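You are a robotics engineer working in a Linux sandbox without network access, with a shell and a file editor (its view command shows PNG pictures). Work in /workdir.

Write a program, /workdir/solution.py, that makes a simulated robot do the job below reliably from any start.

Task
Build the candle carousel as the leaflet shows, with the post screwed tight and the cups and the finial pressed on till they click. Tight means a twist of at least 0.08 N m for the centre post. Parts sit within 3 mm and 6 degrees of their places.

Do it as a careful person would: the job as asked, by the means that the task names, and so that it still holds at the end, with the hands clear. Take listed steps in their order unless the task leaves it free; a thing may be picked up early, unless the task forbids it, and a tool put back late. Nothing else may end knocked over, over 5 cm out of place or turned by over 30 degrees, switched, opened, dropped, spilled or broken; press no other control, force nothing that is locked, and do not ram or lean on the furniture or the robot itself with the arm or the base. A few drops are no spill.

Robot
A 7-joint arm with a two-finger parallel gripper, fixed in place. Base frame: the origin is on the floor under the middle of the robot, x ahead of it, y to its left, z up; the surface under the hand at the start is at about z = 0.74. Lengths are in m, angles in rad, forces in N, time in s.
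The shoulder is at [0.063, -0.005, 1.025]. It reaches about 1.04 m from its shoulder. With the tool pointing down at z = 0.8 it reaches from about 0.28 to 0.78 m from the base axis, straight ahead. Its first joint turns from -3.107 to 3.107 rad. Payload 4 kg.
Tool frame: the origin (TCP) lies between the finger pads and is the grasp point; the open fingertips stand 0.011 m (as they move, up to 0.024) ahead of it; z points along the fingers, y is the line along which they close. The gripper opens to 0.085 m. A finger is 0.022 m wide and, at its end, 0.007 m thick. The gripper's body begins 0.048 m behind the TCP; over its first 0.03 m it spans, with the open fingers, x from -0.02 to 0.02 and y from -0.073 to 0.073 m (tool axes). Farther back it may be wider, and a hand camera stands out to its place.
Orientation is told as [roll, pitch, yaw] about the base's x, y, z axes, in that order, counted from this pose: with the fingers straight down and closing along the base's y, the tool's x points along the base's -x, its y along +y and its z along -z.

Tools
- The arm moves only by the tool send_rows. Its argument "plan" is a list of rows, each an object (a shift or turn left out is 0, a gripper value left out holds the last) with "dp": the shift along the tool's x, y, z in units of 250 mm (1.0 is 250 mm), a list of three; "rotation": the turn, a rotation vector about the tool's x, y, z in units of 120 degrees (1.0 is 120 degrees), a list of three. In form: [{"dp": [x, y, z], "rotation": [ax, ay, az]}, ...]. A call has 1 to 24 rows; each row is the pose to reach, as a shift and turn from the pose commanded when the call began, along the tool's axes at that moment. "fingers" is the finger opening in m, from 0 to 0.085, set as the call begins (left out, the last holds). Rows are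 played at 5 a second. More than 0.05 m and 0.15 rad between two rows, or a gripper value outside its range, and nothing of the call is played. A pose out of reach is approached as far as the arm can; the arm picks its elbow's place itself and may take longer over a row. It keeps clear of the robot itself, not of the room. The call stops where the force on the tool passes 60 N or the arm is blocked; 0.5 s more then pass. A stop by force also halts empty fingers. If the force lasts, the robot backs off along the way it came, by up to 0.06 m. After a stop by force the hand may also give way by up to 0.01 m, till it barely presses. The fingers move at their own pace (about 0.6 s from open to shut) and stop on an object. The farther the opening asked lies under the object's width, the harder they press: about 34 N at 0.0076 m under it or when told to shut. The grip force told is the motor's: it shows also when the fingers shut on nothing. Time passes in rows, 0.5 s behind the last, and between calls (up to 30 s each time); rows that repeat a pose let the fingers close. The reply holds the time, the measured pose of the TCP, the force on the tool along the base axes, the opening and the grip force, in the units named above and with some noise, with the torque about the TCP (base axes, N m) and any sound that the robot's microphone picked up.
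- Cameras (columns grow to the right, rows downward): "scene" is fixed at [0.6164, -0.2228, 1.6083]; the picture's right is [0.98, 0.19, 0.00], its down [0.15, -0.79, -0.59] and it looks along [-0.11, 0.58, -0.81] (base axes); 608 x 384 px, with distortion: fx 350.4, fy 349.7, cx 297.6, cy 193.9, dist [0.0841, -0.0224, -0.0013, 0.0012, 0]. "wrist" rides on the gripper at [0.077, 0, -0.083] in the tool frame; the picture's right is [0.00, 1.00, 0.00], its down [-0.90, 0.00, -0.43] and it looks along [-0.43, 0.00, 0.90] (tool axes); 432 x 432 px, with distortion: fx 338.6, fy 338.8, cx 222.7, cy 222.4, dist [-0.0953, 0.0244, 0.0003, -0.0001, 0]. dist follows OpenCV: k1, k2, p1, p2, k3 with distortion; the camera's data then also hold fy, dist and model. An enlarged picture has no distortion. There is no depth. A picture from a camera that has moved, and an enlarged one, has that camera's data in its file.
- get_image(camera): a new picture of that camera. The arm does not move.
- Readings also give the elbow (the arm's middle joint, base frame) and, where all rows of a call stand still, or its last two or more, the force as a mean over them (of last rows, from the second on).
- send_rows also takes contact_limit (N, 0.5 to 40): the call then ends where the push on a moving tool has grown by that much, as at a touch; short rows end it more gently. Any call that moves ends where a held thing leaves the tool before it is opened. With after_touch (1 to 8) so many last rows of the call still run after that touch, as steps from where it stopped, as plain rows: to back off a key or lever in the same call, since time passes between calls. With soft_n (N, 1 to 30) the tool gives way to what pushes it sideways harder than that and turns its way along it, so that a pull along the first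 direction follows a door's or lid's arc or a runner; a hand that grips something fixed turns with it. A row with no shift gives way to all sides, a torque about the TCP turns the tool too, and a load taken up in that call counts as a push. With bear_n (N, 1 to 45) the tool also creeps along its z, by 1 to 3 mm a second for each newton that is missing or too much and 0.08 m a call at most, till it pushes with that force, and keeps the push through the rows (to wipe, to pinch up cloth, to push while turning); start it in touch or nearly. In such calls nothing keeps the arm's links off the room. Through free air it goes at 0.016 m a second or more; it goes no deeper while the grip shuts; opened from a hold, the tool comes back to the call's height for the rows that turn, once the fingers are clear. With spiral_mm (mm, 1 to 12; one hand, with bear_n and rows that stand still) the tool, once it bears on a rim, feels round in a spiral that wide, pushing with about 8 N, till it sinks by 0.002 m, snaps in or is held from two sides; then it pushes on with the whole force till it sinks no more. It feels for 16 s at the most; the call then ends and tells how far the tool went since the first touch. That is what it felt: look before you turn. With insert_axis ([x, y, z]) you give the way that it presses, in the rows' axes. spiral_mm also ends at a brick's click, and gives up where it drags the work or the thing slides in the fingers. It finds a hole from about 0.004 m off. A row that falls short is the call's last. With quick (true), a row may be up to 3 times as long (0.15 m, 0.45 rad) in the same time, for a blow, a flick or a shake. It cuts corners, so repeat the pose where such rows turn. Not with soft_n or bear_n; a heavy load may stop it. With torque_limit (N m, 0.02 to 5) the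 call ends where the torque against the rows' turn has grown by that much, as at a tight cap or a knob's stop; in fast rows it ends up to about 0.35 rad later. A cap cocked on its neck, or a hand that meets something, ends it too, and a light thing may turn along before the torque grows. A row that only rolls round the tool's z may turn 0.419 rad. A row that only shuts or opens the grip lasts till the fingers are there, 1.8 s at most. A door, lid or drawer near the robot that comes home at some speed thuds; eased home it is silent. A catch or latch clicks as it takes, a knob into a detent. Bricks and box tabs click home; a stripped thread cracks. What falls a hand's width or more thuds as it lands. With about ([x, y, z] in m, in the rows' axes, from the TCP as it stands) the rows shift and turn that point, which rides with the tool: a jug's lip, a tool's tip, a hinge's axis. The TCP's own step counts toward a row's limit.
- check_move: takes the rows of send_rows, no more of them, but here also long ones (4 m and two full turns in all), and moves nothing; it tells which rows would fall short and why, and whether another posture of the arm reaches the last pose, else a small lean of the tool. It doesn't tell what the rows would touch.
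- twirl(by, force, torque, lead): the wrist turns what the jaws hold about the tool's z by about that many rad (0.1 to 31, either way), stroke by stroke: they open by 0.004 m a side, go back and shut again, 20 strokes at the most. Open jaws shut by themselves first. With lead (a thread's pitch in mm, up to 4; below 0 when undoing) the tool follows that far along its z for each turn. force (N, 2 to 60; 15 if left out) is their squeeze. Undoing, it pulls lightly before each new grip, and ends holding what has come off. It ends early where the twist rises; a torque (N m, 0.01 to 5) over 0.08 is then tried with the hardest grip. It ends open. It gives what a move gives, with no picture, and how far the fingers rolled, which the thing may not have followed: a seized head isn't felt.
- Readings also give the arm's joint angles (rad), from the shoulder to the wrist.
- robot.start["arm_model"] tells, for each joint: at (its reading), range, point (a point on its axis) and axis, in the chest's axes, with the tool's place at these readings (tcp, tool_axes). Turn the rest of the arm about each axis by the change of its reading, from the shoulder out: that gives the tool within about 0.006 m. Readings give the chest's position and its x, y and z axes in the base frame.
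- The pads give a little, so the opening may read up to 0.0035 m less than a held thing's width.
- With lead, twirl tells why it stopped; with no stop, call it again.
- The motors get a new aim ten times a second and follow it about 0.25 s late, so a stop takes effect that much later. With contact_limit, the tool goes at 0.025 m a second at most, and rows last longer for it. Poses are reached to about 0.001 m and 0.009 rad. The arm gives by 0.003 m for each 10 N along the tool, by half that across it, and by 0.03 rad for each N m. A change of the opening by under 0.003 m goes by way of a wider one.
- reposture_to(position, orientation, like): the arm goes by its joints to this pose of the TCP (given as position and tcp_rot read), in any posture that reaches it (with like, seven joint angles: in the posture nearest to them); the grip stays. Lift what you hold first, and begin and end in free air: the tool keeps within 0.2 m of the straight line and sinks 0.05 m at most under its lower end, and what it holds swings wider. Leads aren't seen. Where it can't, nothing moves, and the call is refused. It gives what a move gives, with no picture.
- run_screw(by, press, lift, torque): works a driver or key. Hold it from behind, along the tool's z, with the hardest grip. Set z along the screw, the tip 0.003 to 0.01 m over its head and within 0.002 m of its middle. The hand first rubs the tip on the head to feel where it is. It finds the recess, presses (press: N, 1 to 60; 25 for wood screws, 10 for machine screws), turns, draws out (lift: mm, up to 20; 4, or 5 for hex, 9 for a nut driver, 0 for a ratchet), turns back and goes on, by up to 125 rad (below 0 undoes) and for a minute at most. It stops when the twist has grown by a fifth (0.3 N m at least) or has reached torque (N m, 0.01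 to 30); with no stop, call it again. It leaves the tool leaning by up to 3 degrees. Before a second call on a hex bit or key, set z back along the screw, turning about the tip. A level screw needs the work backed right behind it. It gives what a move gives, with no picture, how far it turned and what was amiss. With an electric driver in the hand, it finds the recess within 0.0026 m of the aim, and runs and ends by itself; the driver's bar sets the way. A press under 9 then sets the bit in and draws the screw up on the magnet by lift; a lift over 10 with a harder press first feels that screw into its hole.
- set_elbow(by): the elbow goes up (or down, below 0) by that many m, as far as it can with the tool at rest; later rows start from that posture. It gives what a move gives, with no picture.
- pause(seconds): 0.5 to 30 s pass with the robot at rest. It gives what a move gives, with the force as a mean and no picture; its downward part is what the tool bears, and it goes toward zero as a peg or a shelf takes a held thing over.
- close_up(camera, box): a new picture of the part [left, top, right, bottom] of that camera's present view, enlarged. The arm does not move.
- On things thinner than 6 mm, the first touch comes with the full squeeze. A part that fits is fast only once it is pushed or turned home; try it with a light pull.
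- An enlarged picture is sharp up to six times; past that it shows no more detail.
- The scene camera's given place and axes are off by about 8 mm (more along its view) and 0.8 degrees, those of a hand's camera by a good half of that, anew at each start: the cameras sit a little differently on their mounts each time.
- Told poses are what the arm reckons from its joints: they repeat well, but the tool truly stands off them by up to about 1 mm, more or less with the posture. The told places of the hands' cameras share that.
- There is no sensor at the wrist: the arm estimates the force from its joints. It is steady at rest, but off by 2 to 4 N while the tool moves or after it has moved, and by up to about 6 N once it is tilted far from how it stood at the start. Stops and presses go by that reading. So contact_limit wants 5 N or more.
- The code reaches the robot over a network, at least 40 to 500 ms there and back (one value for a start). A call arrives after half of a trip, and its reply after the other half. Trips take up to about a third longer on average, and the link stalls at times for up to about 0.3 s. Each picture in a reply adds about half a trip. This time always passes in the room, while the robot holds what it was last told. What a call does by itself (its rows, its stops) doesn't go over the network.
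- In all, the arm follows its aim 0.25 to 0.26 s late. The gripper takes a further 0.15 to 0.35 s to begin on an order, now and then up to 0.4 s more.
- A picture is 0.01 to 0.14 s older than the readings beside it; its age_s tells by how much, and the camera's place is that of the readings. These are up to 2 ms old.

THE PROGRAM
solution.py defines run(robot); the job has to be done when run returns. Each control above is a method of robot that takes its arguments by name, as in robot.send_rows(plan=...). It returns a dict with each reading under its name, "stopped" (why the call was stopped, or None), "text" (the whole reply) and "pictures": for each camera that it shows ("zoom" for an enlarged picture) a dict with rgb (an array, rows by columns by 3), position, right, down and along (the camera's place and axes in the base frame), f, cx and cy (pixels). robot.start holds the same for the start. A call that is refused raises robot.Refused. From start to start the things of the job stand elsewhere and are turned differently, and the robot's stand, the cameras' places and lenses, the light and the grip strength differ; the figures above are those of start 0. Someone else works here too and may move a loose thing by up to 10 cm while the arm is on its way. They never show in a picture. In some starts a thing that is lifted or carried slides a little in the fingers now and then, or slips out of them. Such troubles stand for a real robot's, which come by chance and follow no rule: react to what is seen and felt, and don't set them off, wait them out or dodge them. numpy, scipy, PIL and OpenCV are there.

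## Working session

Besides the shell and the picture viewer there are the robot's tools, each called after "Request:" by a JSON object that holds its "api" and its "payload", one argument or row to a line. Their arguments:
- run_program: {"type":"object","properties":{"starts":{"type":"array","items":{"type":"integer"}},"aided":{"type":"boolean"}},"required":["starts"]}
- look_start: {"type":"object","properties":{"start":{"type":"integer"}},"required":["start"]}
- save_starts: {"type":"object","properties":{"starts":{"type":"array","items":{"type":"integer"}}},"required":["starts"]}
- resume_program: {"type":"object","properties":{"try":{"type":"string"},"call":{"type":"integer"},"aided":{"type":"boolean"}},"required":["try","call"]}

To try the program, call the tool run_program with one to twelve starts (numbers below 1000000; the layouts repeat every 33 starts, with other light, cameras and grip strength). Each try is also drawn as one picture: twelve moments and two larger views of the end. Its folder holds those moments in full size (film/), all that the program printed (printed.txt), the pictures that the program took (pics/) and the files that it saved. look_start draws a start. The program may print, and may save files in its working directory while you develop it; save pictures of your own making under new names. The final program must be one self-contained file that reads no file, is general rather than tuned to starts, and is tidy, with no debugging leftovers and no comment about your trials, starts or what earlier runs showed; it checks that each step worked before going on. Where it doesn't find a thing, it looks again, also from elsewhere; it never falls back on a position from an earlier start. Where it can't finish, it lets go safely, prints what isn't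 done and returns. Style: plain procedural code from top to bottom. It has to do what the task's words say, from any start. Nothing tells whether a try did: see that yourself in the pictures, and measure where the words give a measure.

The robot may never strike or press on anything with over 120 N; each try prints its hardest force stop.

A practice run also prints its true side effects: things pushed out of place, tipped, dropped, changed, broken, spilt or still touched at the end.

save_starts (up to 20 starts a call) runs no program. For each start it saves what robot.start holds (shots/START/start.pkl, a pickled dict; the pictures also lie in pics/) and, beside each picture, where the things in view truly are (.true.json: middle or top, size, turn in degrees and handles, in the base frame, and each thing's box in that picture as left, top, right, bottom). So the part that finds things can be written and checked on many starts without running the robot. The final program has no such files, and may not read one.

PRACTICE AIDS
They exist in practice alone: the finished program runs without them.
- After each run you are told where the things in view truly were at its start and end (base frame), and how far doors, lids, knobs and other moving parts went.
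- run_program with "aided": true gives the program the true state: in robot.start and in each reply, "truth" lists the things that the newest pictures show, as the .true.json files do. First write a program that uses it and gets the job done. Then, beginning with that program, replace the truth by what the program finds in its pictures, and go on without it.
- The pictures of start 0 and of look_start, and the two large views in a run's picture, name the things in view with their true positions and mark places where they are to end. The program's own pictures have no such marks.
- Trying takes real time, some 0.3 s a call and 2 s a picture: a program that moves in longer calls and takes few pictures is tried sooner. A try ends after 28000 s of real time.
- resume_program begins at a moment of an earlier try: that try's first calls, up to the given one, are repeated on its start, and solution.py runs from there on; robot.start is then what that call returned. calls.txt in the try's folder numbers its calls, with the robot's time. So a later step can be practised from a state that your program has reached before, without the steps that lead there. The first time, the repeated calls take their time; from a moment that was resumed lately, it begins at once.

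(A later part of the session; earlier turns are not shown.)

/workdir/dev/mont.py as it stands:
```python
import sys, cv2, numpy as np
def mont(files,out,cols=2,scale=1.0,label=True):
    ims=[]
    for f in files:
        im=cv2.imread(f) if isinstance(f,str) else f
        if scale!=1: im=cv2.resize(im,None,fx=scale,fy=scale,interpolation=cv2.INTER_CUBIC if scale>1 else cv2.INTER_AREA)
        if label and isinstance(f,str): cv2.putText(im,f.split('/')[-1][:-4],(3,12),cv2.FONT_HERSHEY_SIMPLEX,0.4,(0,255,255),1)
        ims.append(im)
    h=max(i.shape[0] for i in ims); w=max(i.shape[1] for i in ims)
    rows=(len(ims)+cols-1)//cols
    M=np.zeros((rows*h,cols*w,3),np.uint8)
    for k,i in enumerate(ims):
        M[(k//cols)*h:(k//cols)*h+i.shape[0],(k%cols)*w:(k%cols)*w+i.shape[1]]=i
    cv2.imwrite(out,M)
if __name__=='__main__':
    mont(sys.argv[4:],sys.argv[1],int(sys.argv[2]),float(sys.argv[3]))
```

```bash
cd /workdir; cat dev/src/3_motion.py dev/src/4_survey.py
```

```text
# ---------------------------------------------------------------- moving

class Mishap(Exception):
    """A step went wrong and has to be tried anew."""


def note(reading):
    """Takes in a reply. The commanded pose is not told, so it is tracked from the measured one."""
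    p = reading['position'] - world['reading error']
    R = Rotation.from_euler('xyz', reading['tcp_rot']).as_matrix() @ FINGERS_DOWN
    aim, axes = world.get('aim', (p, R))
    shift, twist = p - aim, turn_vector(R @ axes.T)
    shift *= np.where(np.abs(shift) > 0.0012, 1, 0.25)
    twist *= 1 if np.linalg.norm(twist) > 0.014 else 0.25
    world.update(reading=reading, p=p, R=R, aim=(aim + shift, turn(twist) @ axes))
    if any(sound in str(reading.get('heard')) for sound in ('snap', 'click')):
        world['clicked'] = True
    dev_reading(reading)  #D
    return reading


def play(poses, **options):
    """Sends poses as rows; notices when a held part is gone."""
    for first in range(0, len(poses), 24):
        rows = poses[first:first + 24]
        start, axes = world['aim']
        plan = [{'dp': ((p - start) @ axes / 0.25).tolist(), 'rotation': (turn_vector(axes.T @ R) / THIRD).tolist()}
                for p, R in rows]
        reading = world['robot'].send_rows(plan=plan, **options)
        world['aim'] = rows[-1]
        note(reading)
        if world['held'] and reading['width'] < 0.002:
            lose_part()
        if reading['stopped'] or np.linalg.norm(world['p'] - rows[-1][0]) > 0.004:
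            break
    return reading


def lose_part():
    kind = world['held']['kind']
    world['held'] = None
    raise Mishap(f'the {kind} slipped out of the fingers')


def straight(p, R, step):
    start, axes = world['aim']
    twist = turn_vector(R @ axes.T)
    count = int(max(np.linalg.norm(p - start) / step, np.linalg.norm(twist) / 0.13)) + 1
    return [(start + (p - start) * s, turn(twist * s) @ axes) for s in np.arange(1, count + 1) / count]


def move(p, R, step=0.03, **options):
    return play(straight(p, R, step) + [(p, R)], **options)


def shift(by, step=0.02, **options):
    p, R = world['aim']
    return move(p + by, R, max(step, np.linalg.norm(by) / 22), **options)


def lift(height, step=0.015, **options):
    p, R = world['aim']
    rows = thinned([leaned(at, R, at) for at in np.linspace(p, p + height * UP, 60)], step)
    return play(rows + rows[-1:], **options)


def set_fingers(opening):
    return play([world['aim']], fingers=opening)['width']


def centre_over(target, point=np.zeros(3)):
    """Brings a point that rides with the tool over a target, as well as the arm's steps allow."""
    for _ in range(3):
        error = (target - world['p'] - world['R'] @ point) * (1, 1, 0)
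        if np.abs(error).max() < 0.00062:
            break
        shift(0.75 * error)
    dev_log('  centred', (target - world['p'] - world['R'] @ point)[:2] * 1e3)  #D


def wrist_of(p, R):
    return p - HAND_LENGTH * R[:, 2]


def wrist_roll(p, R):
    """The last joint's angle for a tool pose with the elbow up; infinite if the arm cannot take it."""
    wrist = wrist_of(p, R)
    span = np.linalg.norm(wrist - SHOULDER)
    if not 0.27 < span < REACH:
        return np.inf
    bend = np.arccos((span ** 2 + FOREARM ** 2 - UPPER_ARM ** 2) / (2 * span * FOREARM))
    forearm = turn(bend * level(bearing(wrist) + np.pi / 2)) @ unit(wrist - SHOULDER)
    if not 0.25 < np.arccos(forearm @ R[:, 2]) < 1.9:
        return np.inf
    hinge = np.cross(forearm, R[:, 2])
    return np.arctan2(hinge @ R[:, 0], -hinge @ R[:, 1])


def leaned(p, R, pivot):
    """The pose, leaned about a pivot as far as it takes to bring the wrist within the arm's span."""
    outward = level(bearing(p))
    for _ in range(110):
        wrist = wrist_of(p, R) - SHOULDER
        too_far = np.linalg.norm(wrist) > REACH
        if not too_far and np.linalg.norm(wrist) > 0.265 and wrist @ outward > 0.18:
            break
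        step = turn(np.cross(UP, outward) * (-0.01 if too_far else 0.01))
        p, R = pivot + step @ (p - pivot), step @ R
    return p, R


def carried(held, p, R):
    """A part, given in the tool's frame, as it stands in the room."""
    return dict(held, p=p + R @ held['p'], R=R @ held['R'])


def in_hand(thing, p, R):
    return dict(thing, p=(thing['p'] - p) @ R, R=R.T @ thing['R'])


def all_but(thing):
    return [other for other in world['built'] + world['loose'] if other is not thing]


def obstacles(without=None):
    """Points on everything that is known to stand on the table."""
    points = [surface(thing) for thing in all_but(without)] + [np.zeros((0, 3))]
    return np.vstack(points + ([leaflet_face(40, 26)] if world['leaflet'] else []))


def clutter(height):
    """Points over the table cells that show something unknown."""
    return table_grid()[world['cover'] == 2] + height * UP


def box_distance(points, boxes):
    outside = np.maximum(np.maximum(boxes[:, None, 0] - points, points - boxes[:, None, 1]), 0)
    return np.sqrt((outside ** 2).sum(2).min(initial=1.0))


def clearance(p, R, opening, points, held=None):
    """The least distance of some points from the hand and the part in it."""
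    local = (points - p) @ R
    local[:, 1] = np.abs(local[:, 1])
    local = local[(np.abs(local - (0.02, 0, -0.16)) < (0.12, 0.11, 0.22)).all(1)]
    radial = np.c_[np.hypot(local[:, 0], local[:, 1]), local[:, 2]]
    room = min(box_distance(local, hand_boxes(opening)), box_distance(radial, WRIST_DRUMS))
    if held:
        part, size = carried(held, p, R), PARTS[held['kind']]
        local = (points - part['p']) @ part['R']
        radial = np.c_[np.hypot(local[:, 0], local[:, 1]), local[:, 2]]
        room = min(room, box_distance(radial, np.array([[(0, 0), (size['radius'], size['height'])]])))
    return room


def thinned(poses, step=0.044):
    """As few of the poses, after the first, as the limits of a row allow."""
    rows = [poses[0]]
    for pose, (p, R) in zip(poses[1:], poses[2:]):
        if np.linalg.norm(p - rows[-1][0]) > step or np.trace(R @ rows[-1][1].T) < 1 + 2 * np.cos(0.135):
            rows.append(pose)
    return rows[1:] + poses[-1:]


def arc(p, R):
    """Poses from here round the robot to a goal, turning the way that keeps the last joint in range."""
    start, axes = world['aim']
    rolls = world['reading']['joint angles'][6], np.nan_to_num(wrist_roll(p, R), posinf=0)
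    first, last = [bearing(at) + roll + wrap(heading_of(pose) - bearing(at) - roll)
                   for at, pose, roll in zip((start, p), (axes, R), rolls)]
    rest = turn_vector(axes.T @ turn(UP * (first - last)) @ R)
    ends = np.array([(apart(at, SHOULDER), bearing(at), at[2]) for at in (start, p)])
    count = 2 + int(np.linalg.norm(p - start) / 0.008 + (abs(last - first) + np.linalg.norm(rest)) / 0.025)
    return [(SHOULDER * (1, 1, 0) + radius * level(angle) + z * UP, turn(UP * (last - first) * s) @ axes @ turn(rest * s))
            for s, (radius, angle, z) in zip(np.linspace(0, 1, count), np.linspace(*ends, count))]


def travel(p, R, **options):
    """Goes to a pose by the lowest way that keeps clear of everything."""
    way = arc(p, R)
    points = np.vstack([obstacles(), clutter(0.035)])
    opening = max(world['reading']['width'], options.get('fingers', 0))
    for floor in min(way[0][0][2], p[2]) + np.arange(0, 0.4, 0.02):
        over = [(at + max(floor - at[2], 0) * UP, axes) for at, axes in way]
        rows = thinned([leaned(at, axes, at) for at, axes in over])
        if all(clearance(*pose, opening, points, world['held']) > 0.022 for pose in over[:1] + rows):
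            break
    up, down = [thinned([leaned(at, a[1], at) for at in np.linspace(a[0], b[0], 40)]) if a[0][2] != b[0][2] else []
                for a, b in ((way[0], over[0]), (over[-1], way[-1]))]
    reading = play(up + rows + down + [leaned(p, R, p)], **options)
    if reading['stopped'] or np.linalg.norm(world['p'] - p) > 0.02:
        raise Mishap('the arm did not get where it was sent')


def viewpoint(point, heading, tilt, distance):
    """A tool pose from which the hand camera sees a point clear of the fingers."""
    R = hand_axes(heading, tilt)
    p = point - R @ (LENS + distance * unit(LENS_AXES @ (0, -0.15, 1)))
    points = obstacles()
    while clearance(*leaned(p, R, point), WIDE_OPEN, points) < 0.025:
        p = p + 0.02 * unit(p + R @ LENS - point)
    return leaned(p, R, point)


# ---------------------------------------------------------------- surveying

def built(kind):
    return [thing for thing in world['built'] if thing['kind'] == kind]


def held_part():
    return [carried(world['held'], world['p'], world['R'])] if world['held'] else []


def note_cover(views):
    """Marks each table cell in view as bare (1) or as covered by something unknown (2)."""
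    grid = table_grid()
    seen, bare = False, False
    for view in views:
        blocked = view['fingers'].copy()
        for thing in all_but(None):
            blocked |= grow(silhouette(thing, view, thing['kind']), 0.006 / pixel_size(view, thing['p']) + 1)
        if world['leaflet']:
            blocked |= paint(view, [leaflet_face(2, 2)]) > 0
        seen |= lookup(~blocked, project(view, grid))
        bare |= lookup(view['colours']['table'] & ~blocked, project(view, grid))
    world['cover'][seen] = np.where(bare, 1, 2)[seen]


def table_bearings():
    """The range of bearings in which the scene camera shows table within reach."""
    grid = table_grid().reshape(-1, 3)
    view = make_view(world['first pictures']['scene'])
    grid = grid[lookup(view['colours']['table'], project(view, grid)) & (np.abs(apart(grid.T, SHOULDER) - 0.6) < 0.2)]
    return np.percentile(bearing(grid.T), (14, 86)) if len(grid) > 500 else (-0.7, 1.3)


def missing():
    things = all_but(None) + held_part()
    return [kind for kind, part in PARTS.items() if sum(thing['kind'] == kind for thing in things) < part['count']]


def survey():
    """Looks over the table, from more places as long as a part is missing."""
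    low, high = table_bearings()
    for radius, height, tilt, wider, count in ((0.5, 0.41, 0.55, 0, 3), (0.4, 0.36, 0.3, 0.3, 4), (0.58, 0.36, 0.65, 0.15, 5)):
        angles = np.linspace(low - wider, high + wider, count)
        views = []
        for angle in angles[::1 if bearing(world['p']) < angles.mean() else -1]:
            travel(SHOULDER * (1, 1, 0) + radius * level(angle) + (TABLE + height) * UP, hand_axes(angle, tilt),
                   fingers=WIDE_OPEN)
            views.append(look())
        world['leaflet'] = find_leaflet(views) or world['leaflet']
        world['loose'] = find_all(views)
        note_cover(views)
        dev_survey(views, low, high)  #D
        if not missing():
            break
    world['built'] += [thing for thing in world['loose'] if thing['kind'] == 'foot']
    world['loose'] = [thing for thing in world['loose'] if thing['kind'] != 'foot']


def solve_lens(views, fits):
    """Sets the camera's error so that all views agree on the foot; gives the foot and the worst misfit."""
    sights = [in_hand(fit, view['p'], view['R']) for fit, view in zip(fits, views)]
    arm_error = np.diag([0.00025] * 3 + [0.002] * 3) ** 2
    weights = [np.linalg.inv(np.linalg.cholesky(fit['spread'] + arm_error)) for fit in fits]

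    def misfits(x):
        world['lens error'] = x[:6]
        rows = [x[:6] / ([0.005] * 3 + [0.01] * 3), [(x[8] - TABLE) / 0.0005]]
        for view, sight, weight in zip(map(corrected, views), sights, weights):
            seen = carried(sight, view['p'], view['R'])
            twist = np.cross(UP, seen['R'][:, 2]) + UP * wrap(yaw_of(seen['R']) - x[9], THIRD)
            rows.append(weight @ np.r_[seen['p'] - x[6:9], twist])
        return np.concatenate(rows)

    x = least_squares(misfits, np.r_[world['lens error'], fits[-1]['p'], yaw_of(fits[-1]['R'])], x_scale=0.001).x
    return new_thing('foot', x[6:9], turn(UP * x[9])), np.abs(misfits(x)).max()


def calibrate():
    """Looks at the foot from all sides to learn how the hand camera sits on its mount."""
    foot = built('foot')[0]
    side = np.sign(world['reading']['joint angles'][6] + 1e-6)
    views, fits = [], []
    for roll, tilt, distance in ((0, 0.6, 0.3), (1.1, -0.1, 0.22), (2.3, 0.1, 0.32), (-0.3, -0.15, 0.2),
                                 (-1.2, 0.1, 0.32), (-2.3, 0, 0.21)):
        travel(*viewpoint(foot['p'], bearing(foot['p']) + side * roll, tilt, distance), fingers=WIDE_OPEN)
        view = look(middle_of(foot), 0.105)
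        guess = slide_onto(foot, view, colour_evidence('foot', view, []), 70)
        if guess['score'] < 0.3 or apart(guess['p'], foot['p']) > 0.03:
            raise Mishap('the foot is not where it was')
        views.append(view)
        fits.append(dict(guess, R=turn(UP * peg_yaw(guess, view))))
    for reach in (0.008, 0.003, 0.003):
        fits = [refine(fit, [view], [0.01, 0.01, 0.01, 0.01, 0.01, 0.1], reach=reach, others=world['loose'])
                for fit, view in zip(fits, views)]
        fit, misfit = solve_lens(views, fits)
        fits = [fit] * len(views)
        dev_log('lens', world['lens error'] * 1e3, 'misfit', misfit, dev_thing(fit))  #D
    if misfit > 8:
        world['lens error'] = np.zeros(6)
        raise Mishap('the views of the foot disagree')
    foot.update(fit)
```

```bash
cd /workdir; cat dev/src/5_build.py
```

```text
# ---------------------------------------------------------------- picking up

def seat_of(kind, slot):
    """A part as it is to sit on what has been built so far."""
    foot = built('foot')[0]
    p, R = foot['p'], turn(UP * (yaw_of(foot['R']) + THIRD / 2))
    if kind == 'cup':
        p = p + foot['R'] @ level(slot * THIRD) * PEG_CIRCLE
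    elif kind == 'tealight':
        p = built('cup')[slot]['p']
    elif kind in ('finial', 'drop'):
        fan = built('fan')[0]
        p = fan['p'] + fan['R'] @ (0.042 * UP if kind == 'finial' else RING_CIRCLE * level(slot * THIRD) + 0.01 * UP)
    return new_thing(kind, (p[0], p[1], foot['p'][2] + PARTS[kind]['seat']), R)


def rating(p, R, opening, points, rise):
    """How good a pose is to come down to: room for the hand, and a wrist far from its stops."""
    roll = max(abs(wrist_roll(p + height * UP, R)) for height in (0, rise))
    if roll > 2.55:
        return -1.0
    room = min(clearance(p + height * UP, R, opening, points) for height in (0, rise / 2, rise))
    change = abs(wrap(heading_of(R) - heading_of(world['R'])))
    return min(room, 0.016) - 0.0005 * roll - 0.0007 * change


def grip_pose(thing, heading, tilt):
    """The tool pose that takes an upright part, its axis running across the pads from their low corner."""
    part, R = PARTS[thing['kind']], hand_axes(heading, tilt)
    aside = np.clip(-0.015 * tilt, -0.006, 0.006)
    height = part['tips'] + (0.011 - abs(aside)) * abs(np.sin(tilt))
    return thing['p'] + height * thing['R'][:, 2] - R @ (aside, 0, fingertip(part['width'])), R


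def best_placing(held, slot):
    """The best tool pose that has a held part on its seat, as (rating, p, R)."""
    seat, part = seat_of(held['kind'], slot), PARTS[held['kind']]
    points = obstacles()
    distance = apart(points.T, seat['p'])
    points = points[(distance > part['width'] / 2 + 0.005) & (distance < 0.3)]
    count = 3 if held['kind'] == 'fan' else 24
    poses = [turn(UP * k * 2 * np.pi / count) @ seat['R'] @ held['R'].T for k in range(count)]
    poses = [(seat['p'] - R @ held['p'], R) for R in poses]
    return max(((rating(p, R, part['gape'], points, part['travel'] + 0.02), p, R) for p, R in poses), key=lambda c: c[0])


def best_grip(thing, slot):
    """The best tool pose to take a part with, so that it can also be built in, as (rating, p, R)."""
    part = PARTS[thing['kind']]
    points = np.vstack([obstacles(thing)] + ([] if part['stock'] else [clutter(0.012), clutter(0.034)]))
    distance = apart(points.T, thing['p'])
    points = points[(distance > part['width'] / 2 + 0.012) & (distance < 0.3)]
    best = (-1.0, None, None)
    for tilt in (0, 0.15, 0.3, 0.45, 0.6, -0.2, 0.75):
        penalty = abs(tilt) * (0.04 if thing['kind'] == 'post' else 0.012)
        if best[0] > 0.012 - penalty:
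            continue
        poses = [grip_pose(thing, heading_of(world['R']) + k * np.pi / 12, tilt) for k in range(24)]
        grips = sorted(((rating(p, R, part['gape'], points, 0.06), p, R) for p, R in poses), key=lambda c: -c[0])
        for merit, p, R in grips[:8 if thing['kind'] == 'fan' else 1]:
            merit = min(merit, best_placing(in_hand(thing, p, R), slot)[0]) - penalty
            if merit > best[0]:
                best = (merit, p, R)
    return best


def close_on(thing):
    """Shuts the fingers on a part that stands between them, and measures how it sits in them."""
    part = PARTS[thing['kind']]
    width = set_fingers(part['width'] - 0.006 if thing['kind'] == 'tealight' else 0.0)
    if not -0.004 < width - part['width'] < 0.002:
        set_fingers(part['gape'])
        raise Mishap(f'the fingers missed the {thing["kind"]}')
    view = look(middle_of(thing), size_of(thing['kind']) + 0.006)
    sway = 0.02 if part['stock'] else 0.002
    fit = refine(thing, [view], [0.001, 0.001, 0.00005, sway, sway, 0.03], pivot=part['tips'], reach=0.002,
                 others=all_but(thing))
    dev_show('gripped', [view], [fit], thing)  #D
    world['loose'] = [other for other in world['loose'] if other is not thing]
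    world['held'] = in_hand(fit if fit['match'] > 0.5 else thing, world['p'], world['R'])
    dev_log('  held', world['held']['p'] * 1e3, world['held']['R'][:, 2])  #D


def fetch(kind, slot):
    """Finds a part of the kind, takes it and lifts it."""
    part = PARTS[kind]
    choices = [(best_grip(thing, slot), thing) for thing in world['loose'] if thing['kind'] == kind]
    if not choices:
        raise Mishap(f'no {kind} is to be seen')
    (merit, p, R), thing = max(choices, key=lambda choice: choice[0][0])
    if p is None:
        raise Mishap(f'the {kind} is out of reach')
    over = (part['height'] - part['tips'] + 0.008) * UP
    travel(p + over + 0.055 * UP, R, fingers=part['gape'])
    wide = look()
    found = [fit for fit in find(kind, wide, all_but(thing)) if apart(fit['p'], thing['p']) < 0.02]
    if not found:
        raise Mishap(f'the {kind} is not where it was')
    dev_show('wide', [wide], found[:1], thing)  #D
    thing.update(found[0])
    note_cover([wide])
    merit, p, R = best_grip(thing, slot)
    if p is None:
        raise Mishap(f'the {kind} is out of reach')
    dev_log('  grip', merit, 'roll', wrist_roll(p, R), 'tilt', np.arcsin(R[2, 0]))  #D
    if abs(wrap(heading_of(R) - heading_of(world['R']))) > 0.1:
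        travel(p + over + 0.03 * UP, R)
    move(*leaned(p + over, R, p + over))
    near = look(middle_of(thing), size_of(kind) + 0.008)
    sway = 0.02 if part['stock'] else 0.002
    fit = refine(thing, [near], [0.003, 0.003, 0.0001, sway, sway, 0.05], others=all_but(thing))
    dev_show('near', [near], [fit], thing)  #D
    if fit['match'] < 0.45:
        raise Mishap(f'the {kind} is not where it was')
    p = p + fit['p'] - thing['p'] + part['tips'] * (fit['R'][:, 2] - thing['R'][:, 2])
    thing.update(fit)
    move(p + over - 0.004 * UP, R)
    centre_over(p)
    if shift((p[2] - world['aim'][0][2]) * UP, 0.005, contact_limit=9)['stopped']:
        raise Mishap(f'the fingers met something beside the {kind}')
    close_on(thing)
    shift(0.04 * UP, 0.01 if part['stock'] else 0.02)


# ---------------------------------------------------------------- building in

def measure_held():
    """Looks how the part sits in the fingers now."""
    part = held_part()[0]
    view = look(middle_of(part), size_of(part['kind']) + 0.012)
    fit = refine(part, [view], [0.003, 0.0003, 0.003, 0.005, 0.08, 0.03], world['R'], PARTS[part['kind']]['tips'])
    dev_show('in hand', [view], [fit], part)  #D
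    moved = np.linalg.norm((fit['p'] - part['p']) * (1, 1, 0.5)) > 0.0008 or slant_of(part['R'].T @ fit['R']) > 0.03
    if moved and fit['match'] > 0.5:
        world['held'] = in_hand(fit, world['p'], world['R'])
        dev_log('  SLID', world['held']['p'] * 1e3, world['held']['R'][:, 2])  #D


def fit_fan(view, fan, sway):
    return refine(fan, [view], [0.0005, 0.0005, 0.0002, sway, sway, 0.2], pivot=0.0205, reach=0.005,
                  others=built('finial') + built('drop') + held_part())


def hang_drops():
    """Moves the finial and the hung drops along with the fan."""
    for kind in ('finial', 'drop'):
        for slot, thing in enumerate(built(kind)):
            thing.update(seat_of(kind, slot))


def measure_fan():
    """Looks how the fan has turned and tipped on its needle."""
    fan = built('fan')[0]
    view = look(fan['p'], 0.11)
    evidence = colour_evidence('fan', view, [])
    guesses = [dict(fan, R=turn(UP * (yaw_of(fan['R']) + yaw))) for yaw in np.radians(np.arange(-60, 60, 5))]
    guesses = sorted(guesses, key=lambda guess: -best_overlap(guess, view, evidence, 0)[0])[:3]
    fit = max((fit_fan(view, guess, 0.05) for guess in guesses), key=lambda fit: fit['match'])
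    dev_show('fan', [view], [fit], fan)  #D
    if fit['match'] < 0.5:
        raise Mishap('the fan is not where it was')
    fan.update(fit)
    hang_drops()


def measure_seat(kind, slot):
    """Looks at the part that the held one is to sit on."""
    if kind in ('finial', 'drop'):
        measure_fan()
        return
    base = built('cup')[slot] if kind == 'tealight' else built('foot')[0]
    view = look(middle_of(base), size_of(base['kind']) + 0.015)
    fit = refine(base, [view], [0.003, 0.003, 0.0001, 0.001, 0.001, 0.02], others=all_but(base) + held_part())
    dev_show('seat', [view], [fit], base)  #D
    if fit['match'] < 0.45:
        raise Mishap('the carousel is not where it was')
    base.update(fit)


def line_up(kind, slot):
    """Brings the held part just over its seat, and gives the seat."""
    rise = (PARTS[kind]['travel'] + 0.004) * UP
    _, p, R = best_placing(world['held'], slot)
    travel(p + rise + 0.036 * UP, R)
    measure_held()
    measure_seat(kind, slot)
    merit, p, R = best_placing(world['held'], slot)
    dev_log('  placing', merit, 'roll', wrist_roll(p, R), 'tilt', np.arcsin(R[2, 0]))  #D
    if merit < -0.5:
        raise Mishap(f'the {kind} cannot be built in as it is held')
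    if abs(wrap(heading_of(R) - heading_of(world['R']))) > 0.1 or apart(p, world['p']) > 0.01:
        travel(p + rise + 0.025 * UP, R)
    move(p + rise, R, 0.015)
    seat = seat_of(kind, slot)
    centre_over(seat['p'], world['held']['p'])
    return seat


def gap_over(seat):
    return held_part()[0]['p'][2] - seat['p'][2]


def lower(seat, beyond, limit, step=0.002):
    """Lowers the held part toward a little beyond its seat, till the force rises by the limit."""
    reading = shift(-(gap_over(seat) + beyond) * UP, step, contact_limit=limit)
    dev_log('  lowered: gap', gap_over(seat) * 1e3, 'off', (held_part()[0]['p'] - seat['p'])[:2] * 1e3, 'F', reading['ft_force'])  #D
    return reading


def feel_in(force):
    """Lets the arm feel round for the hole."""
    down = (-UP @ world['aim'][1]).tolist()
    return play([world['aim']] * 2, bear_n=force, spiral_mm=3, insert_axis=down)


def let_go():
    """Opens the fingers round the held part, and gives the part as it stood."""
    part = held_part()[0]
    world['held'] = None
    set_fingers(PARTS[part['kind']]['gape'])
    return part


def press_on(seat, search):
    """Presses a cup or the finial on till it clicks."""
    world['clicked'] = False
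    lower(seat, 0.006, 15, 0.001)
    if search and not world['clicked'] and gap_over(seat) > 0.005:
        shift(0.010 * UP)
        feel_in(16)
    if seat['kind'] == 'finial' and not world['clicked'] and gap_over(seat) < 0.005:
        lower(seat, 0.005, 10, 0.001)
    return world['clicked'] or gap_over(seat) < 0.005


def press_home(seat):
    """Presses on a cup's floor with the shut fingertips, which also sets it level."""
    R = world['aim'][1]
    tips = np.array([np.clip(-0.03 * R[2, 0], -0.005, 0.005), 0, fingertip(0.0)])
    p = seat['p'] + 0.016 * UP - R @ tips
    set_fingers(0.0)
    move(p + 0.012 * UP, R, 0.015)
    shift(-0.03 * UP, 0.0015, contact_limit=22)
    if not world['clicked']:
        shift(-0.01 * UP, 0.001, contact_limit=12)
    dev_log('  thumb', (world['p'] - p) * 1e3, world['reading']['ft_force'], world['clicked'])  #D
    lift(0.06, fingers=0.025)
    set_fingers(PARTS['cup']['gape'])


def set_in(seat, search):
    """Lowers a tealight into its cup, or the fan onto the needle."""
    lower(seat, 0.001, 6)
    if 0.002 < gap_over(seat) < PARTS[seat['kind']]['travel'] - 0.003:
        lower(seat, 0.001, 8)
    elif search and gap_over(seat) > 0.002:
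        feel_in(9)
    return gap_over(seat) < 0.003


def hang_in(seat, slot):
    """Lowers a drop into its ring, and steers the ring to midway between two tealights."""
    fan = built('fan')[0]
    for depth in (0.0, 0.022):
        if depth and shift(-depth * UP, 0.003, contact_limit=6)['stopped']:
            return False
        view = look(seat['p'] + 0.045 * UP, 0.04)
        fit = fit_fan(view, fan, 0.02)
        dev_show('ring', [view], [fit], fan)  #D
        fan.update(fit)
        seat = seat_of('drop', slot)
        dev_log('  ring off', (held_part()[0]['p'] - seat['p'])[:2] * 1e3)  #D
        if fit['match'] < 0.45 or apart(held_part()[0]['p'], seat['p']) > 0.003:
            return False
        if not depth:
            centre_over(seat['p'], world['held']['p'])
    steer_fan()
    lower(seat, 0.0, 6, 0.003)
    return gap_over(seat) < 0.003


def steer_fan():
    """Turns the fan, by the drop that is held in one of its rings, to stand as the leaflet shows."""
    wanted = seat_of('fan', 0)
    spoke = (held_part()[0]['p'] - wanted['p']) * (1, 1, 0)
    angle = wrap(yaw_of(wanted['R']) - np.arctan2(spoke[1], spoke[0]), THIRD)
    dev_log('  steer', np.degrees(angle))  #D
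    if abs(angle) > 0.015:
        p, R = world['aim']
        shares = np.linspace(0, 1, 3 + int(abs(angle) / 0.04))[1:]
        play([(p + turn(UP * angle * s) @ spoke - spoke, R) for s in shares], contact_limit=8)
        built('fan')[0]['R'] = turn(UP * angle) @ built('fan')[0]['R']
        hang_drops()


def screw_in(seat, search):
    """Stands the post on the stud, takes it along the tool's axis if it is not, and screws it tight."""
    lower(seat, 0.0, 6)
    if search and gap_over(seat) > 0.007:
        feel_in(9)
    if gap_over(seat) > 0.007:
        return False
    held = world['held']
    if np.hypot(*held['p'][:2]) > 0.0015 or held['R'][2, 2] > -np.cos(0.02):
        regrip_post(seat)
    for _ in range(5):
        reading = note(world['robot'].twirl(by=31, force=15, torque=0.12, lead=1.0))
        if reading['stopped']:
            break
    return True


def regrip_post(seat):
    post = let_go()
    heading = heading_of(world['R'])
    move(*grip_pose(seat, heading, 0), contact_limit=9)
    view = look(middle_of(post), 0.08)
    fit = refine(post, [view], [0.0003, 0.0003, 0.001, 0.1, 0.1, 0.01], pivot=0.004, reach=0.008)
    dev_show('standing post', [view], [fit], post)  #D
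    post = dict(seat, p=np.r_[seat['p'][:2], fit['p'][2]])
    p, R = grip_pose(post, heading, 0)
    move(p, R)
    centre_over(p)
    close_on(fit)


def check_seated(part, seat):
    """Lifts the hand off a part and looks whether it sits; if not, it counts as loose again."""
    kind = part['kind']
    lift(PARTS[kind]['height'] - PARTS[kind]['tips'] + 0.03)
    if kind == 'cup':
        press_home(seat)
    view = look(middle_of(seat), size_of(kind) + 0.012)
    fit = refine(seat, [view], [0.002, 0.002, 0.002, 0.03, 0.03, 0.1], reach=0.005, others=world['built'])
    dev_show('seated', [view], [fit], seat)  #D
    sag = 0.006 if kind == 'drop' else 0.0025
    if fit['match'] < 0.4 or abs(fit['p'][2] - seat['p'][2]) > sag:
        dev_log('  NOT SEATED?')  #D
    world['built'].append(fit if kind == 'fan' else seat)


def build_in(kind, slot):
    if not world['held']:
        fetch(kind, slot)
    for attempt in range(4):
        seat = line_up(kind, slot)
        if kind == 'drop':
            done = hang_in(seat, slot)
        else:
            done = {'post': screw_in, 'cup': press_on, 'finial': press_on}.get(kind, set_in)(seat, attempt > 0)
        if done:
            check_seated(let_go(), seat)
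            return
        shift((PARTS[kind]['travel'] + 0.02 - gap_over(seat)) * UP, 0.005)
    raise Mishap(f'the {kind} does not go in')


def draw_foot_near():
    """Slides the foot a little toward the robot, by a peg, if the post could not be screwed in upright."""
    foot = built('foot')[0]
    excess = apart(foot['p'], SHOULDER) - 0.675
    if excess < 0.01:
        return
    inward = bearing(foot['p']) + np.pi
    points = obstacles(foot)
    ways = [level(inward + angle) * min(excess / np.cos(angle), 0.045) for angle in (0, 0.3, -0.3, 0.6, -0.6)]
    way = max(ways, key=lambda way: min(apart(points.T, foot['p'] + way).min(), 0.105))
    spokes = [foot['R'] @ level(slot * THIRD) for slot in range(3)]
    p = foot['p'] + PEG_CIRCLE * max(spokes, key=lambda spoke: spoke @ way) + (0.017 + fingertip(0.008)) * UP
    R = hand_axes(bearing(p) + np.pi / 2, 0)
    travel(p + 0.04 * UP, R, fingers=0.03)
    move(p + 0.012 * UP, R)
    if not move(p, R, 0.003, contact_limit=9)['stopped'] and set_fingers(0.0) > 0.004:
        shift(way, 0.004)
        foot['p'] = foot['p'] + way
    set_fingers(0.03)
    shift(0.04 * UP)
    travel(*viewpoint(foot['p'], heading_of(R), 0.1, 0.28), fingers=WIDE_OPEN)
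    found = find('foot', look())
    if not found:
        raise Mishap('the foot is not where it was')
    foot.update(found[0])
    dev_log('drawn', dev_thing(foot))  #D


STEPS = [(kind, slot) for kind in ('post', 'cup', 'tealight', 'fan', 'finial', 'drop') for slot in range(PARTS[kind]['count'])]


def run(robot):
    world.clear()
    world.update({'robot': robot, 'skins': {}, 'lens error': np.zeros(6), 'leaflet': None, 'built': [], 'loose': [],
                  'first pictures': robot.start['pictures'], 'held': None, 'cover': np.zeros(table_grid().shape[:2], int)})
    world['reading error'] = robot.start['position'] - tool_pose(make_view(robot.start['pictures']['wrist']))[0]
    note(robot.start)
    lift(TABLE + 0.36 - world['p'][2], 0.044)
    for attempt in range(3):
        try:
            world['built'] = []
            survey()
            calibrate()
            break
        except Mishap as mishap:
            print(mishap)
    draw_foot_near()
    for kind, slot in STEPS:
        dev_step(kind, slot)  #D
        for attempt in range(3):
            try:
                build_in(kind, slot)
                break
            except Mishap as mishap:
                print(mishap)
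                shift(0.05 * UP)
                dev_save('mishap', look(), [])  #D
                if world['held']:
                    return
                survey()
        else:
            return
    dev_step('end', 0)  #D
    measure_fan()
```

```bash
cd /workdir; cat dev/devlog.py dev/build.py dev/s.sh dev/off.py dev/ed.py dev/resume.py; ls runs; ls runs/015_start15 | head -100 | tr '\n' ' '
```

```text
import pickle, time
np.set_printoptions(precision=2, suppress=True, linewidth=200)
DEV = dict(n=0, calls=0)
def dev_log(*a):
    s=' '.join(f'{x:.4f}' if isinstance(x, float) else str(x) for x in a)
    with open('log.txt','a') as f: f.write(f"[{world['reading']['clock']:.0f} c{DEV['calls']}] {s}\n")
def dev_reading(r):
    extra=[l for l in r['text'].split('\n') if not l.startswith(('clock','position','tcp_rot','ft_force','mean force','wrist_torque','width','grasp_force','joint','elbow','chest'))]
    if extra: dev_log('  >>', ' | '.join(extra).replace("the force on the tool changed by as much as was asked; the commanded pose now lies on the row's line, as far along as the tool got",'touch'), 'w', r['width'], 'g', r['grasp_force'], 'q', np.array(r['joint angles']))
NAMES=dict(foot='carousel foot',fan='carousel fan',post='centre post',cup='brass cup',tealight='tealight',drop='hanging drop',finial='flame finial')
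def dev_thing(t):
    s=f"{t['kind']} {np.round(t['p']*1e3,1)} yaw {np.degrees(yaw_of(t['R'])):.1f} slant {np.degrees(slant_of(t['R'])):.1f} sc {t.get('score',0):.2f} m {t.get('match',0):.2f}"
    T=[x for x in DEV.get('truth') or [] if x['name']==NAMES[t['kind']]]
    if T:
        x=min(T,key=lambda x:np.linalg.norm(x['centre']-middle_of(t))); s+=f" |T d {np.round((middle_of(t)-x['centre'])*1e3,1)} yaw {x['yaw']} tilt {x['tilt']}"
    return s
def dev_draw(view,things):
    im=view['rgb'][:,:,::-1].astype(np.uint8).copy()
    for t in things:
        X,_=visible_edges(t,view,[o for o in all_but(None)+held_part() if o['kind']!=t['kind'] or np.linalg.norm(o['p']-t['p'])>0.02])
        for u in project(view,X@t['R'].T+t['p']): cv2.circle(im,tuple(np.round(u*16).astype(int)),8,(0,255,0),-1,cv2.LINE_AA,4)
    return im
def dev_save(tag,view,things):
    cv2.imwrite(f"v{view['n']:03d}_{tag.replace(' ','_')}.jpg",dev_draw(view,things))
def dev_show(tag,views,fits,before=None):
    for v,f in zip(views,fits):
        dev_save(tag,v,[f]); DEV['truth']=v.get('truth')
        d='' if before is None else f" moved {np.round((f['p']-before['p'])@hand_axes(heading_of(world['R']),0)*1e3,2)} {np.degrees(slant_of(before['R'].T@f['R'])):.1f}deg"
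        dev_log(f"  v{v['n']}",tag,dev_thing(f)+d)
def dev_survey(views,low,high):
    dev_log('survey',low,high,'leaflet',world['leaflet'],'missing',missing())
    DEV['truth']=sum([v.get('truth') or [] for v in views],[])
    for t in world['loose']: dev_log('   ',dev_thing(t))
    for v in views: dev_save('survey',v,all_but(None))
def dev_state(): return {k:v for k,v in world.items() if k not in ('robot','skins','reading','first pictures')}
def dev_step(kind,slot):
    dev_log('STEP',kind,slot,'cpu',time.process_time(),'q',np.array(world['reading']['joint angles']))
    pickle.dump(dev_state(),open(f"state_{DEV['calls']}.pkl",'wb'))
_look=look
def look(*a):
    v=_look(*a); v['n']=DEV['n']; DEV['n']+=1; v['truth']=DEV['last'].get('truth')
    d=dict(DEV['last']['pictures']['zoom']); d.update(tp=world['p'],tR=world['R'],width=world['reading']['width'],truth=v['truth'],state={k:x for k,x in dev_state().items() if k!='cover'})
    d['rgb']=cv2.imencode('.png',d['rgb'])[1]
    pickle.dump(d,open(f"v{v['n']:03d}.pkl",'wb')); return v
class DevRobot:
    def __init__(s,r): s.r=r; s.start=r.start; s.Refused=r.Refused
    def __getattr__(s,k):
        f=getattr(s.r,k)
        def g(**kw):
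            DEV['calls']+=1; DEV['last']=f(**kw); return DEV['last']
        return g
_run=run; _print=print
def print(*a): _print(*a); dev_log('PRINT',*a)
def run(robot):
    pickle.dump(robot.start['pictures'],open('first.pkl','wb')); _run(DevRobot(robot))
def dev_truth(tag,kind,p):
    v=look(p,0.035); T=[x for x in v['truth'] or [] if x['name']==NAMES[kind]]; r=world['reading']
    x=min(T,key=lambda x:np.linalg.norm(x['centre']-p)) if T else None
    dev_save(tag,v,[]); dev_log(tag,'z',world['p'][2],'F',r['ft_force'],'rot',r['tcp_rot'],x and (x['centre'],x['tilt'],x['foot_top_z']))
import sys,glob,re
mode=sys.argv[1] if len(sys.argv)>1 else 'dev'
s='\n\n\n'.join(open(f).read().strip('\n') for f in sorted(glob.glob('dev/src/*.py')))+'\n'
if mode=='final': s=''.join(l for l in s.splitlines(True) if not l.rstrip().endswith('#D'))
else: s+='\n\n'+open('dev/devlog.py').read()
for extra in sys.argv[2:]: s+='\n'+open(extra).read()
open('solution.py','w').write(s); compile(s,'solution.py','exec'); print(len(s.splitlines()),'lines')
#!/bin/bash
for d in runs/$(printf %03d $1)_start${2:-*}; do echo "== $d"; grep -E "PRINT|SLID|NOT|survey|>>|STEP end" $d/log.txt | grep -v -E ">> heard: snap w|row [0-9]+: touch w" | sed -E 's/ sc [0-9.]+ / /; s/np.float64//; s/ q \[.*//' | cut -c1-210; done
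import sys,glob,pickle,json,time; sys.path.insert(0,'dev')
from mont import mont
for f in sorted(glob.glob('dev/src/*.py')): exec(compile(''.join('\n' if l.rstrip().endswith('#D') else l for l in open(f)).replace("> sag:\n\n","> sag:\n        pass\n"),f,'exec'))
np.set_printoptions(precision=4,suppress=True,linewidth=170)
world.update({'skins':{},'lens error':np.zeros(6),'leaflet':None,'built':[],'loose':[],'held':None,'cover':np.zeros(table_grid().shape[:2],int)})
def load(pat):
    out=[pickle.load(open(f,'rb')) for f in sorted(glob.glob(pat))]
    for d in out:
        if d['rgb'].ndim<3: d['rgb']=cv2.imdecode(d['rgb'],1)
    return out
def V(p):
    if 'state' in p: world.update(p['state'])
    return hand_view(p,p['width'])
def pic(run,n): return load(f'runs/{run:03d}_*/v{n:03d}.pkl')[0]
def draw(view,things,others=()):
    im=view['rgb'][:,:,::-1].astype(np.uint8).copy()
    for t in things:
        X,_=visible_edges(t,view,others)
        for u in project(view,X@t['R'].T+t['p']): cv2.circle(im,tuple(np.round(u*16).astype(int)),6,(0,255,0),-1,cv2.LINE_AA,4)
    return im
def show(t): return f"{t['kind']} {t['p']} yaw {np.degrees(yaw_of(t['R'])):.1f} slant {np.degrees(slant_of(t['R'])):.1f} score {t.get('score',0):.2f} match {t.get('match',0):.2f}"
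H='dev/src/1_head.py'; V='dev/src/2_vision.py'; M='dev/src/3_motion.py'; S='dev/src/4_survey.py'; B='dev/src/5_build.py'
def sub(f,a,b):
    s=open(f).read(); assert s.count(a)==1,(f,a,s.count(a)); open(f,'w').write(s.replace(a,b))
def fn(f,name,new):
    import re
    s=open(f).read(); m=re.search(r'^def %s\(.*?(?=^\S|\Z)'%name,s,re.S|re.M); assert m,name
    m=re.compile(r'^def %s\(.*?\n(?=\n\n\S|\s*\Z)'%name,re.S|re.M).search(s)
    rest=s[m.end():] if new else s[m.end():].lstrip('\n')
    open(f,'w').write(s[:m.start()]+new.lstrip('\n')+rest)
# usage: resume.py statefile(pkl of picture or state) body.py  -> solution.py that loads the state and runs body(robot)
import sys,pickle,base64,zlib,subprocess,re
d=pickle.load(open(sys.argv[1],'rb')); st=d.get('state',d)
n=int(re.search(r'start(\d+)',sys.argv[1]).group(1))
if 'first pictures' not in st:
    import os,glob
    f=os.path.dirname(sys.argv[1])+'/first.pkl'
    st['first pictures']=pickle.load(open(f,'rb')) if os.path.exists(f) else pickle.load(open(f'shots/{n}/start.pkl','rb'))['pictures']
blob=base64.b64encode(zlib.compress(pickle.dumps(st))).decode()
open('tmp/res.py','w').write(open(sys.argv[2]).read()+f'''
def run(robot):
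    import base64,zlib
    robot=DevRobot(robot)
    world.update({{'robot':robot,'skins':{{}},'cover':np.zeros(table_grid().shape[:2],int)}}); world.update(pickle.loads(zlib.decompress(base64.b64decode("{blob}"))))
    world.pop('aim',None); note(robot.start); body(robot)
''')
subprocess.run(['python3','dev/build.py','dev','tmp/res.py'])
001_start0
003_start3
004_start3
005_start3
006_start3
007_start3
008_start3
009_start3
010_start3
011_start3
012_start3
013_start3
014_start0
014_start15
014_start6
015_start1
015_start10
015_start13
015_start15
015_start18
015_start6
calls.txt film film.png first.pkl log.txt pics printed.txt solution.py state_111.pkl state_128.pkl state_147.pkl state_165.pkl state_19.pkl state_44.pkl state_66.pkl state_88.pkl v000.pkl v000_survey.jpg v001.pkl v001_survey.jpg v002.pkl v002_survey.jpg v003.pkl v004.pkl v005.pkl v006.pkl v007.pkl v008.pkl v009.pkl v009_wide.jpg v010.pkl v010_near.jpg v011.pkl v011_gripped.jpg v012.pkl v012_in_hand.jpg v013.pkl v013_seat.jpg v014.pkl v014_standing_post.jpg v015.pkl v015_gripped.jpg v016.pkl v016_seated.jpg v017.pkl v017_wide.jpg v018.pkl v018_near.jpg v019.pkl v019_gripped.jpg v020.pkl v020_in_hand.jpg v021.pkl v021_seat.jpg v022.pkl v022_seated.jpg v023.pkl v023_wide.jpg v024.pkl v024_near.jpg v025.pkl v025_gripped.jpg v026.pkl v026_in_hand.jpg v027.pkl v027_seat.jpg v028.pkl v028_seated.jpg v029.pkl v029_wide.jpg v030.pkl v030_near.jpg v031.pkl v031_gripped.jpg v032.pkl v032_in_hand.jpg v033.pkl v033_seat.jpg v034.pkl v034_seated.jpg v035.pkl v035_wide.jpg v036.pkl v036_near.jpg v037.pkl v037_gripped.jpg v038.pkl v038_in_hand.jpg v039.pkl v039_seat.jpg v040.pkl v040_seated.jpg v041.pkl v041_wide.jpg v042.pkl v042_near.jpg v043.pkl v043_gripped.jpg v044.pkl v044_in_hand.jpg 
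```

```bash
cd /workdir; grep -n "fan" runs/015_start15/log.txt | head -5; awk '/STEP fan/,0' runs/015_start15/log.txt | cut -c1-260 | head -120
```

```text
3:[12 c7]     fan [731.  270.9 760.6] yaw 98.6 slant 0.2 sc 0.72 m 0.97 |T d [12.9  8.8 -0.4] yaw -51.0 tilt 0
125:[396 c165] STEP fan 0 cpu 20.7875 q [ 0.34  0.85 -0.75  1.64  0.17  0.67  1.14]
126:[401 c167]   v53 wide fan [729.7 271.3 760.6] yaw 98.6 slant 0.1 sc 0.81 m 0.99 |T d [11.8  9.3 -0.4] yaw -51.0 tilt 0 moved [ 0.18 -1.36  0.06] 0.3deg
128:[406 c170]   v54 near fan [730.  271.2 760.8] yaw 98.6 slant 0.1 sc 0.81 m 0.96 |T d [12.1  9.2 -0.2] yaw -51.0 tilt 0 moved [ 0.21  0.29 -0.19] 0.1deg
130:[415 c177]   v55 gripped fan [729.9 271.1 760.7] yaw 98.6 slant 0.4 sc 0.81 m 0.90 |T d [12.   9.2 -0.3] yaw -51.0 tilt 0 moved [-0.19  0.02  0.05] 0.4deg
[396 c165] STEP fan 0 cpu 20.7875 q [ 0.34  0.85 -0.75  1.64  0.17  0.67  1.14]
[401 c167]   v53 wide fan [729.7 271.3 760.6] yaw 98.6 slant 0.1 sc 0.81 m 0.99 |T d [11.8  9.3 -0.4] yaw -51.0 tilt 0 moved [ 0.18 -1.36  0.06] 0.3deg
[401 c167]   grip 0.0135 roll 0.1939 tilt 0.1500
[406 c170]   v54 near fan [730.  271.2 760.8] yaw 98.6 slant 0.1 sc 0.81 m 0.96 |T d [12.1  9.2 -0.2] yaw -51.0 tilt 0 moved [ 0.21  0.29 -0.19] 0.1deg
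[411 c174]   centred [0.35 0.04]
[415 c177]   v55 gripped fan [729.9 271.1 760.7] yaw 98.6 slant 0.4 sc 0.81 m 0.90 |T d [12.   9.2 -0.3] yaw -51.0 tilt 0 moved [-0.19  0.02  0.05] 0.4deg
[415 c177]   held [-4.59  0.1  40.6 ] [ 0.16  0.   -0.99]
[422 c180]   v56 in hand fan [279.9 478.5 936.8] yaw 169.0 slant 0.3 sc 0.81 m 0.33 |T d [-5.1 13.6  6.8] yaw 23.0 tilt 1 moved [-1.05  0.06  0.48] 0.3deg
[422 c181]   v57 seat foot [279.5 479.6 740.5] yaw 108.5 slant 0.0 sc 0.78 m 0.79 |T d [ 0.5 -0.3  0.5] yaw -101.0 tilt 0 moved [-0.13  0.    0.01] 0.0deg
[422 c181]   placing 0.0156 roll 0.7666 tilt 0.1584
[424 c182]   centred [0.24 0.15]
[428 c183]   >> stopped in row 13: touch w 0.0156 g 42.4000 q [ 0.73  0.61 -0.57  1.54  0.28  0.95  0.44]
[428 c183]   lowered: gap 6.5587 off [-0.24  0.05] F [0.6, -2.3, 1.0]
[429 c184]   >> stopped in row 5: touch w 0.0156 g 41.7000 q [ 0.73  0.61 -0.57  1.55  0.28  0.94  0.44]
[429 c184]   lowered: gap 6.5630 off [-0.19  0.06] F [0.7, -2.6, 0.7]
[433 c187]   v58 in hand fan [279.9 478.9 936.1] yaw 168.8 slant 0.2 sc 0.81 m 0.30 |T d [-5.1 13.8  6.1] yaw 23.0 tilt 1 moved [-1.03 -0.04  0.78] 0.1deg
[433 c188]   v59 seat foot [279.1 479.4 740.5] yaw 108.5 slant 0.0 sc 0.78 m 0.80 |T d [ 0.1 -0.6  0.5] yaw -101.0 tilt 0 moved [-0.13 -0.42 -0.01] 0.0deg
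[433 c188]   placing 0.0156 roll 0.7661 tilt 0.1584
[436 c189]   centred [0.4  0.49]
[439 c190]   >> stopped in row 13: touch w 0.0156 g 41.3000 q [ 0.73  0.61 -0.56  1.55  0.28  0.94  0.44]
[439 c190]   lowered: gap 6.5942 off [-0.    0.61] F [1.2, -2.6, 0.5]
[441 c191]   >> stopped in row 4: touch w 0.0156 g 41.4000 q [ 0.73  0.61 -0.56  1.55  0.28  0.94  0.44]
[441 c191]   lowered: gap 6.5942 off [-0.    0.61] F [0.6, -2.3, 0.9]
[445 c194]   v60 in hand fan [279.5 478.7 934.9] yaw 168.8 slant 0.5 sc 0.81 m 0.33 |T d [-5.4 13.6  5.9] yaw 23.0 tilt 1 moved [-1.1  -0.03  1.22] 0.5deg
[445 c195]   v61 seat foot [279.4 479.6 740.5] yaw 108.5 slant 0.0 sc 0.78 m 0.73 |T d [ 0.4 -0.4  0.5] yaw -101.0 tilt 0 moved [0.11 0.33 0.02] 0.0deg
[445 c195]   placing 0.0156 roll 0.7664 tilt 0.1584
[448 c196]   centred [0.23 0.38]
[451 c197]   >> stopped in row 12: touch w 0.0156 g 41.4000 q [ 0.73  0.61 -0.56  1.54  0.27  0.95  0.44]
[451 c197]   lowered: gap 6.4624 off [-0.23  0.42] F [1.1, -1.3, 0.8]
[452 c198]   >> stopped in row 4: touch w 0.0156 g 41.3000 q [ 0.73  0.61 -0.56  1.54  0.27  0.95  0.44]
[452 c198]   lowered: gap 6.4624 off [-0.13  0.42] F [0.9, -0.8, 1.5]
[456 c201]   v62 in hand fan [279.6 479.1 935.4] yaw 169.0 slant 0.7 sc 0.81 m 0.34 |T d [-5.3 12.8  5.4] yaw 23.0 tilt 1 moved [-1.01  0.01  1.08] 0.6deg
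[456 c202]   v63 seat foot [279.4 479.7 740.5] yaw 108.5 slant 0.0 sc 0.78 m 0.73 |T d [ 0.5 -0.3  0.5] yaw -101.0 tilt 0 moved [0.08 0.03 0.02] 0.0deg
[456 c202]   placing 0.0156 roll 0.7664 tilt 0.1584
[459 c203]   centred [0.05 0.48]
[462 c204]   >> stopped in row 12: touch w 0.0156 g 41.7000 q [ 0.73  0.61 -0.56  1.54  0.27  0.95  0.44]
[462 c204]   lowered: gap 6.5142 off [0.05 0.02] F [0.2, 0.1, 1.9]
[464 c205]   >> stopped in row 4: touch w 0.0156 g 41.8000 q [ 0.73  0.61 -0.56  1.54  0.27  0.95  0.44]
[464 c205]   lowered: gap 6.5142 off [0.15 0.02] F [0.4, -0.6, 1.3]
[466 c206] PRINT the fan does not go in
```

```bash
cd /workdir; python3 dev/mont.py tmp/a.png 3 0.9 runs/015_start15/v055_gripped.jpg runs/015_start15/v056_in_hand.jpg runs/015_start15/v057_seat.jpg runs/015_start15/v062_in_hand.jpg runs/015_start15/v064*jpg
```

```text
(no output)
```

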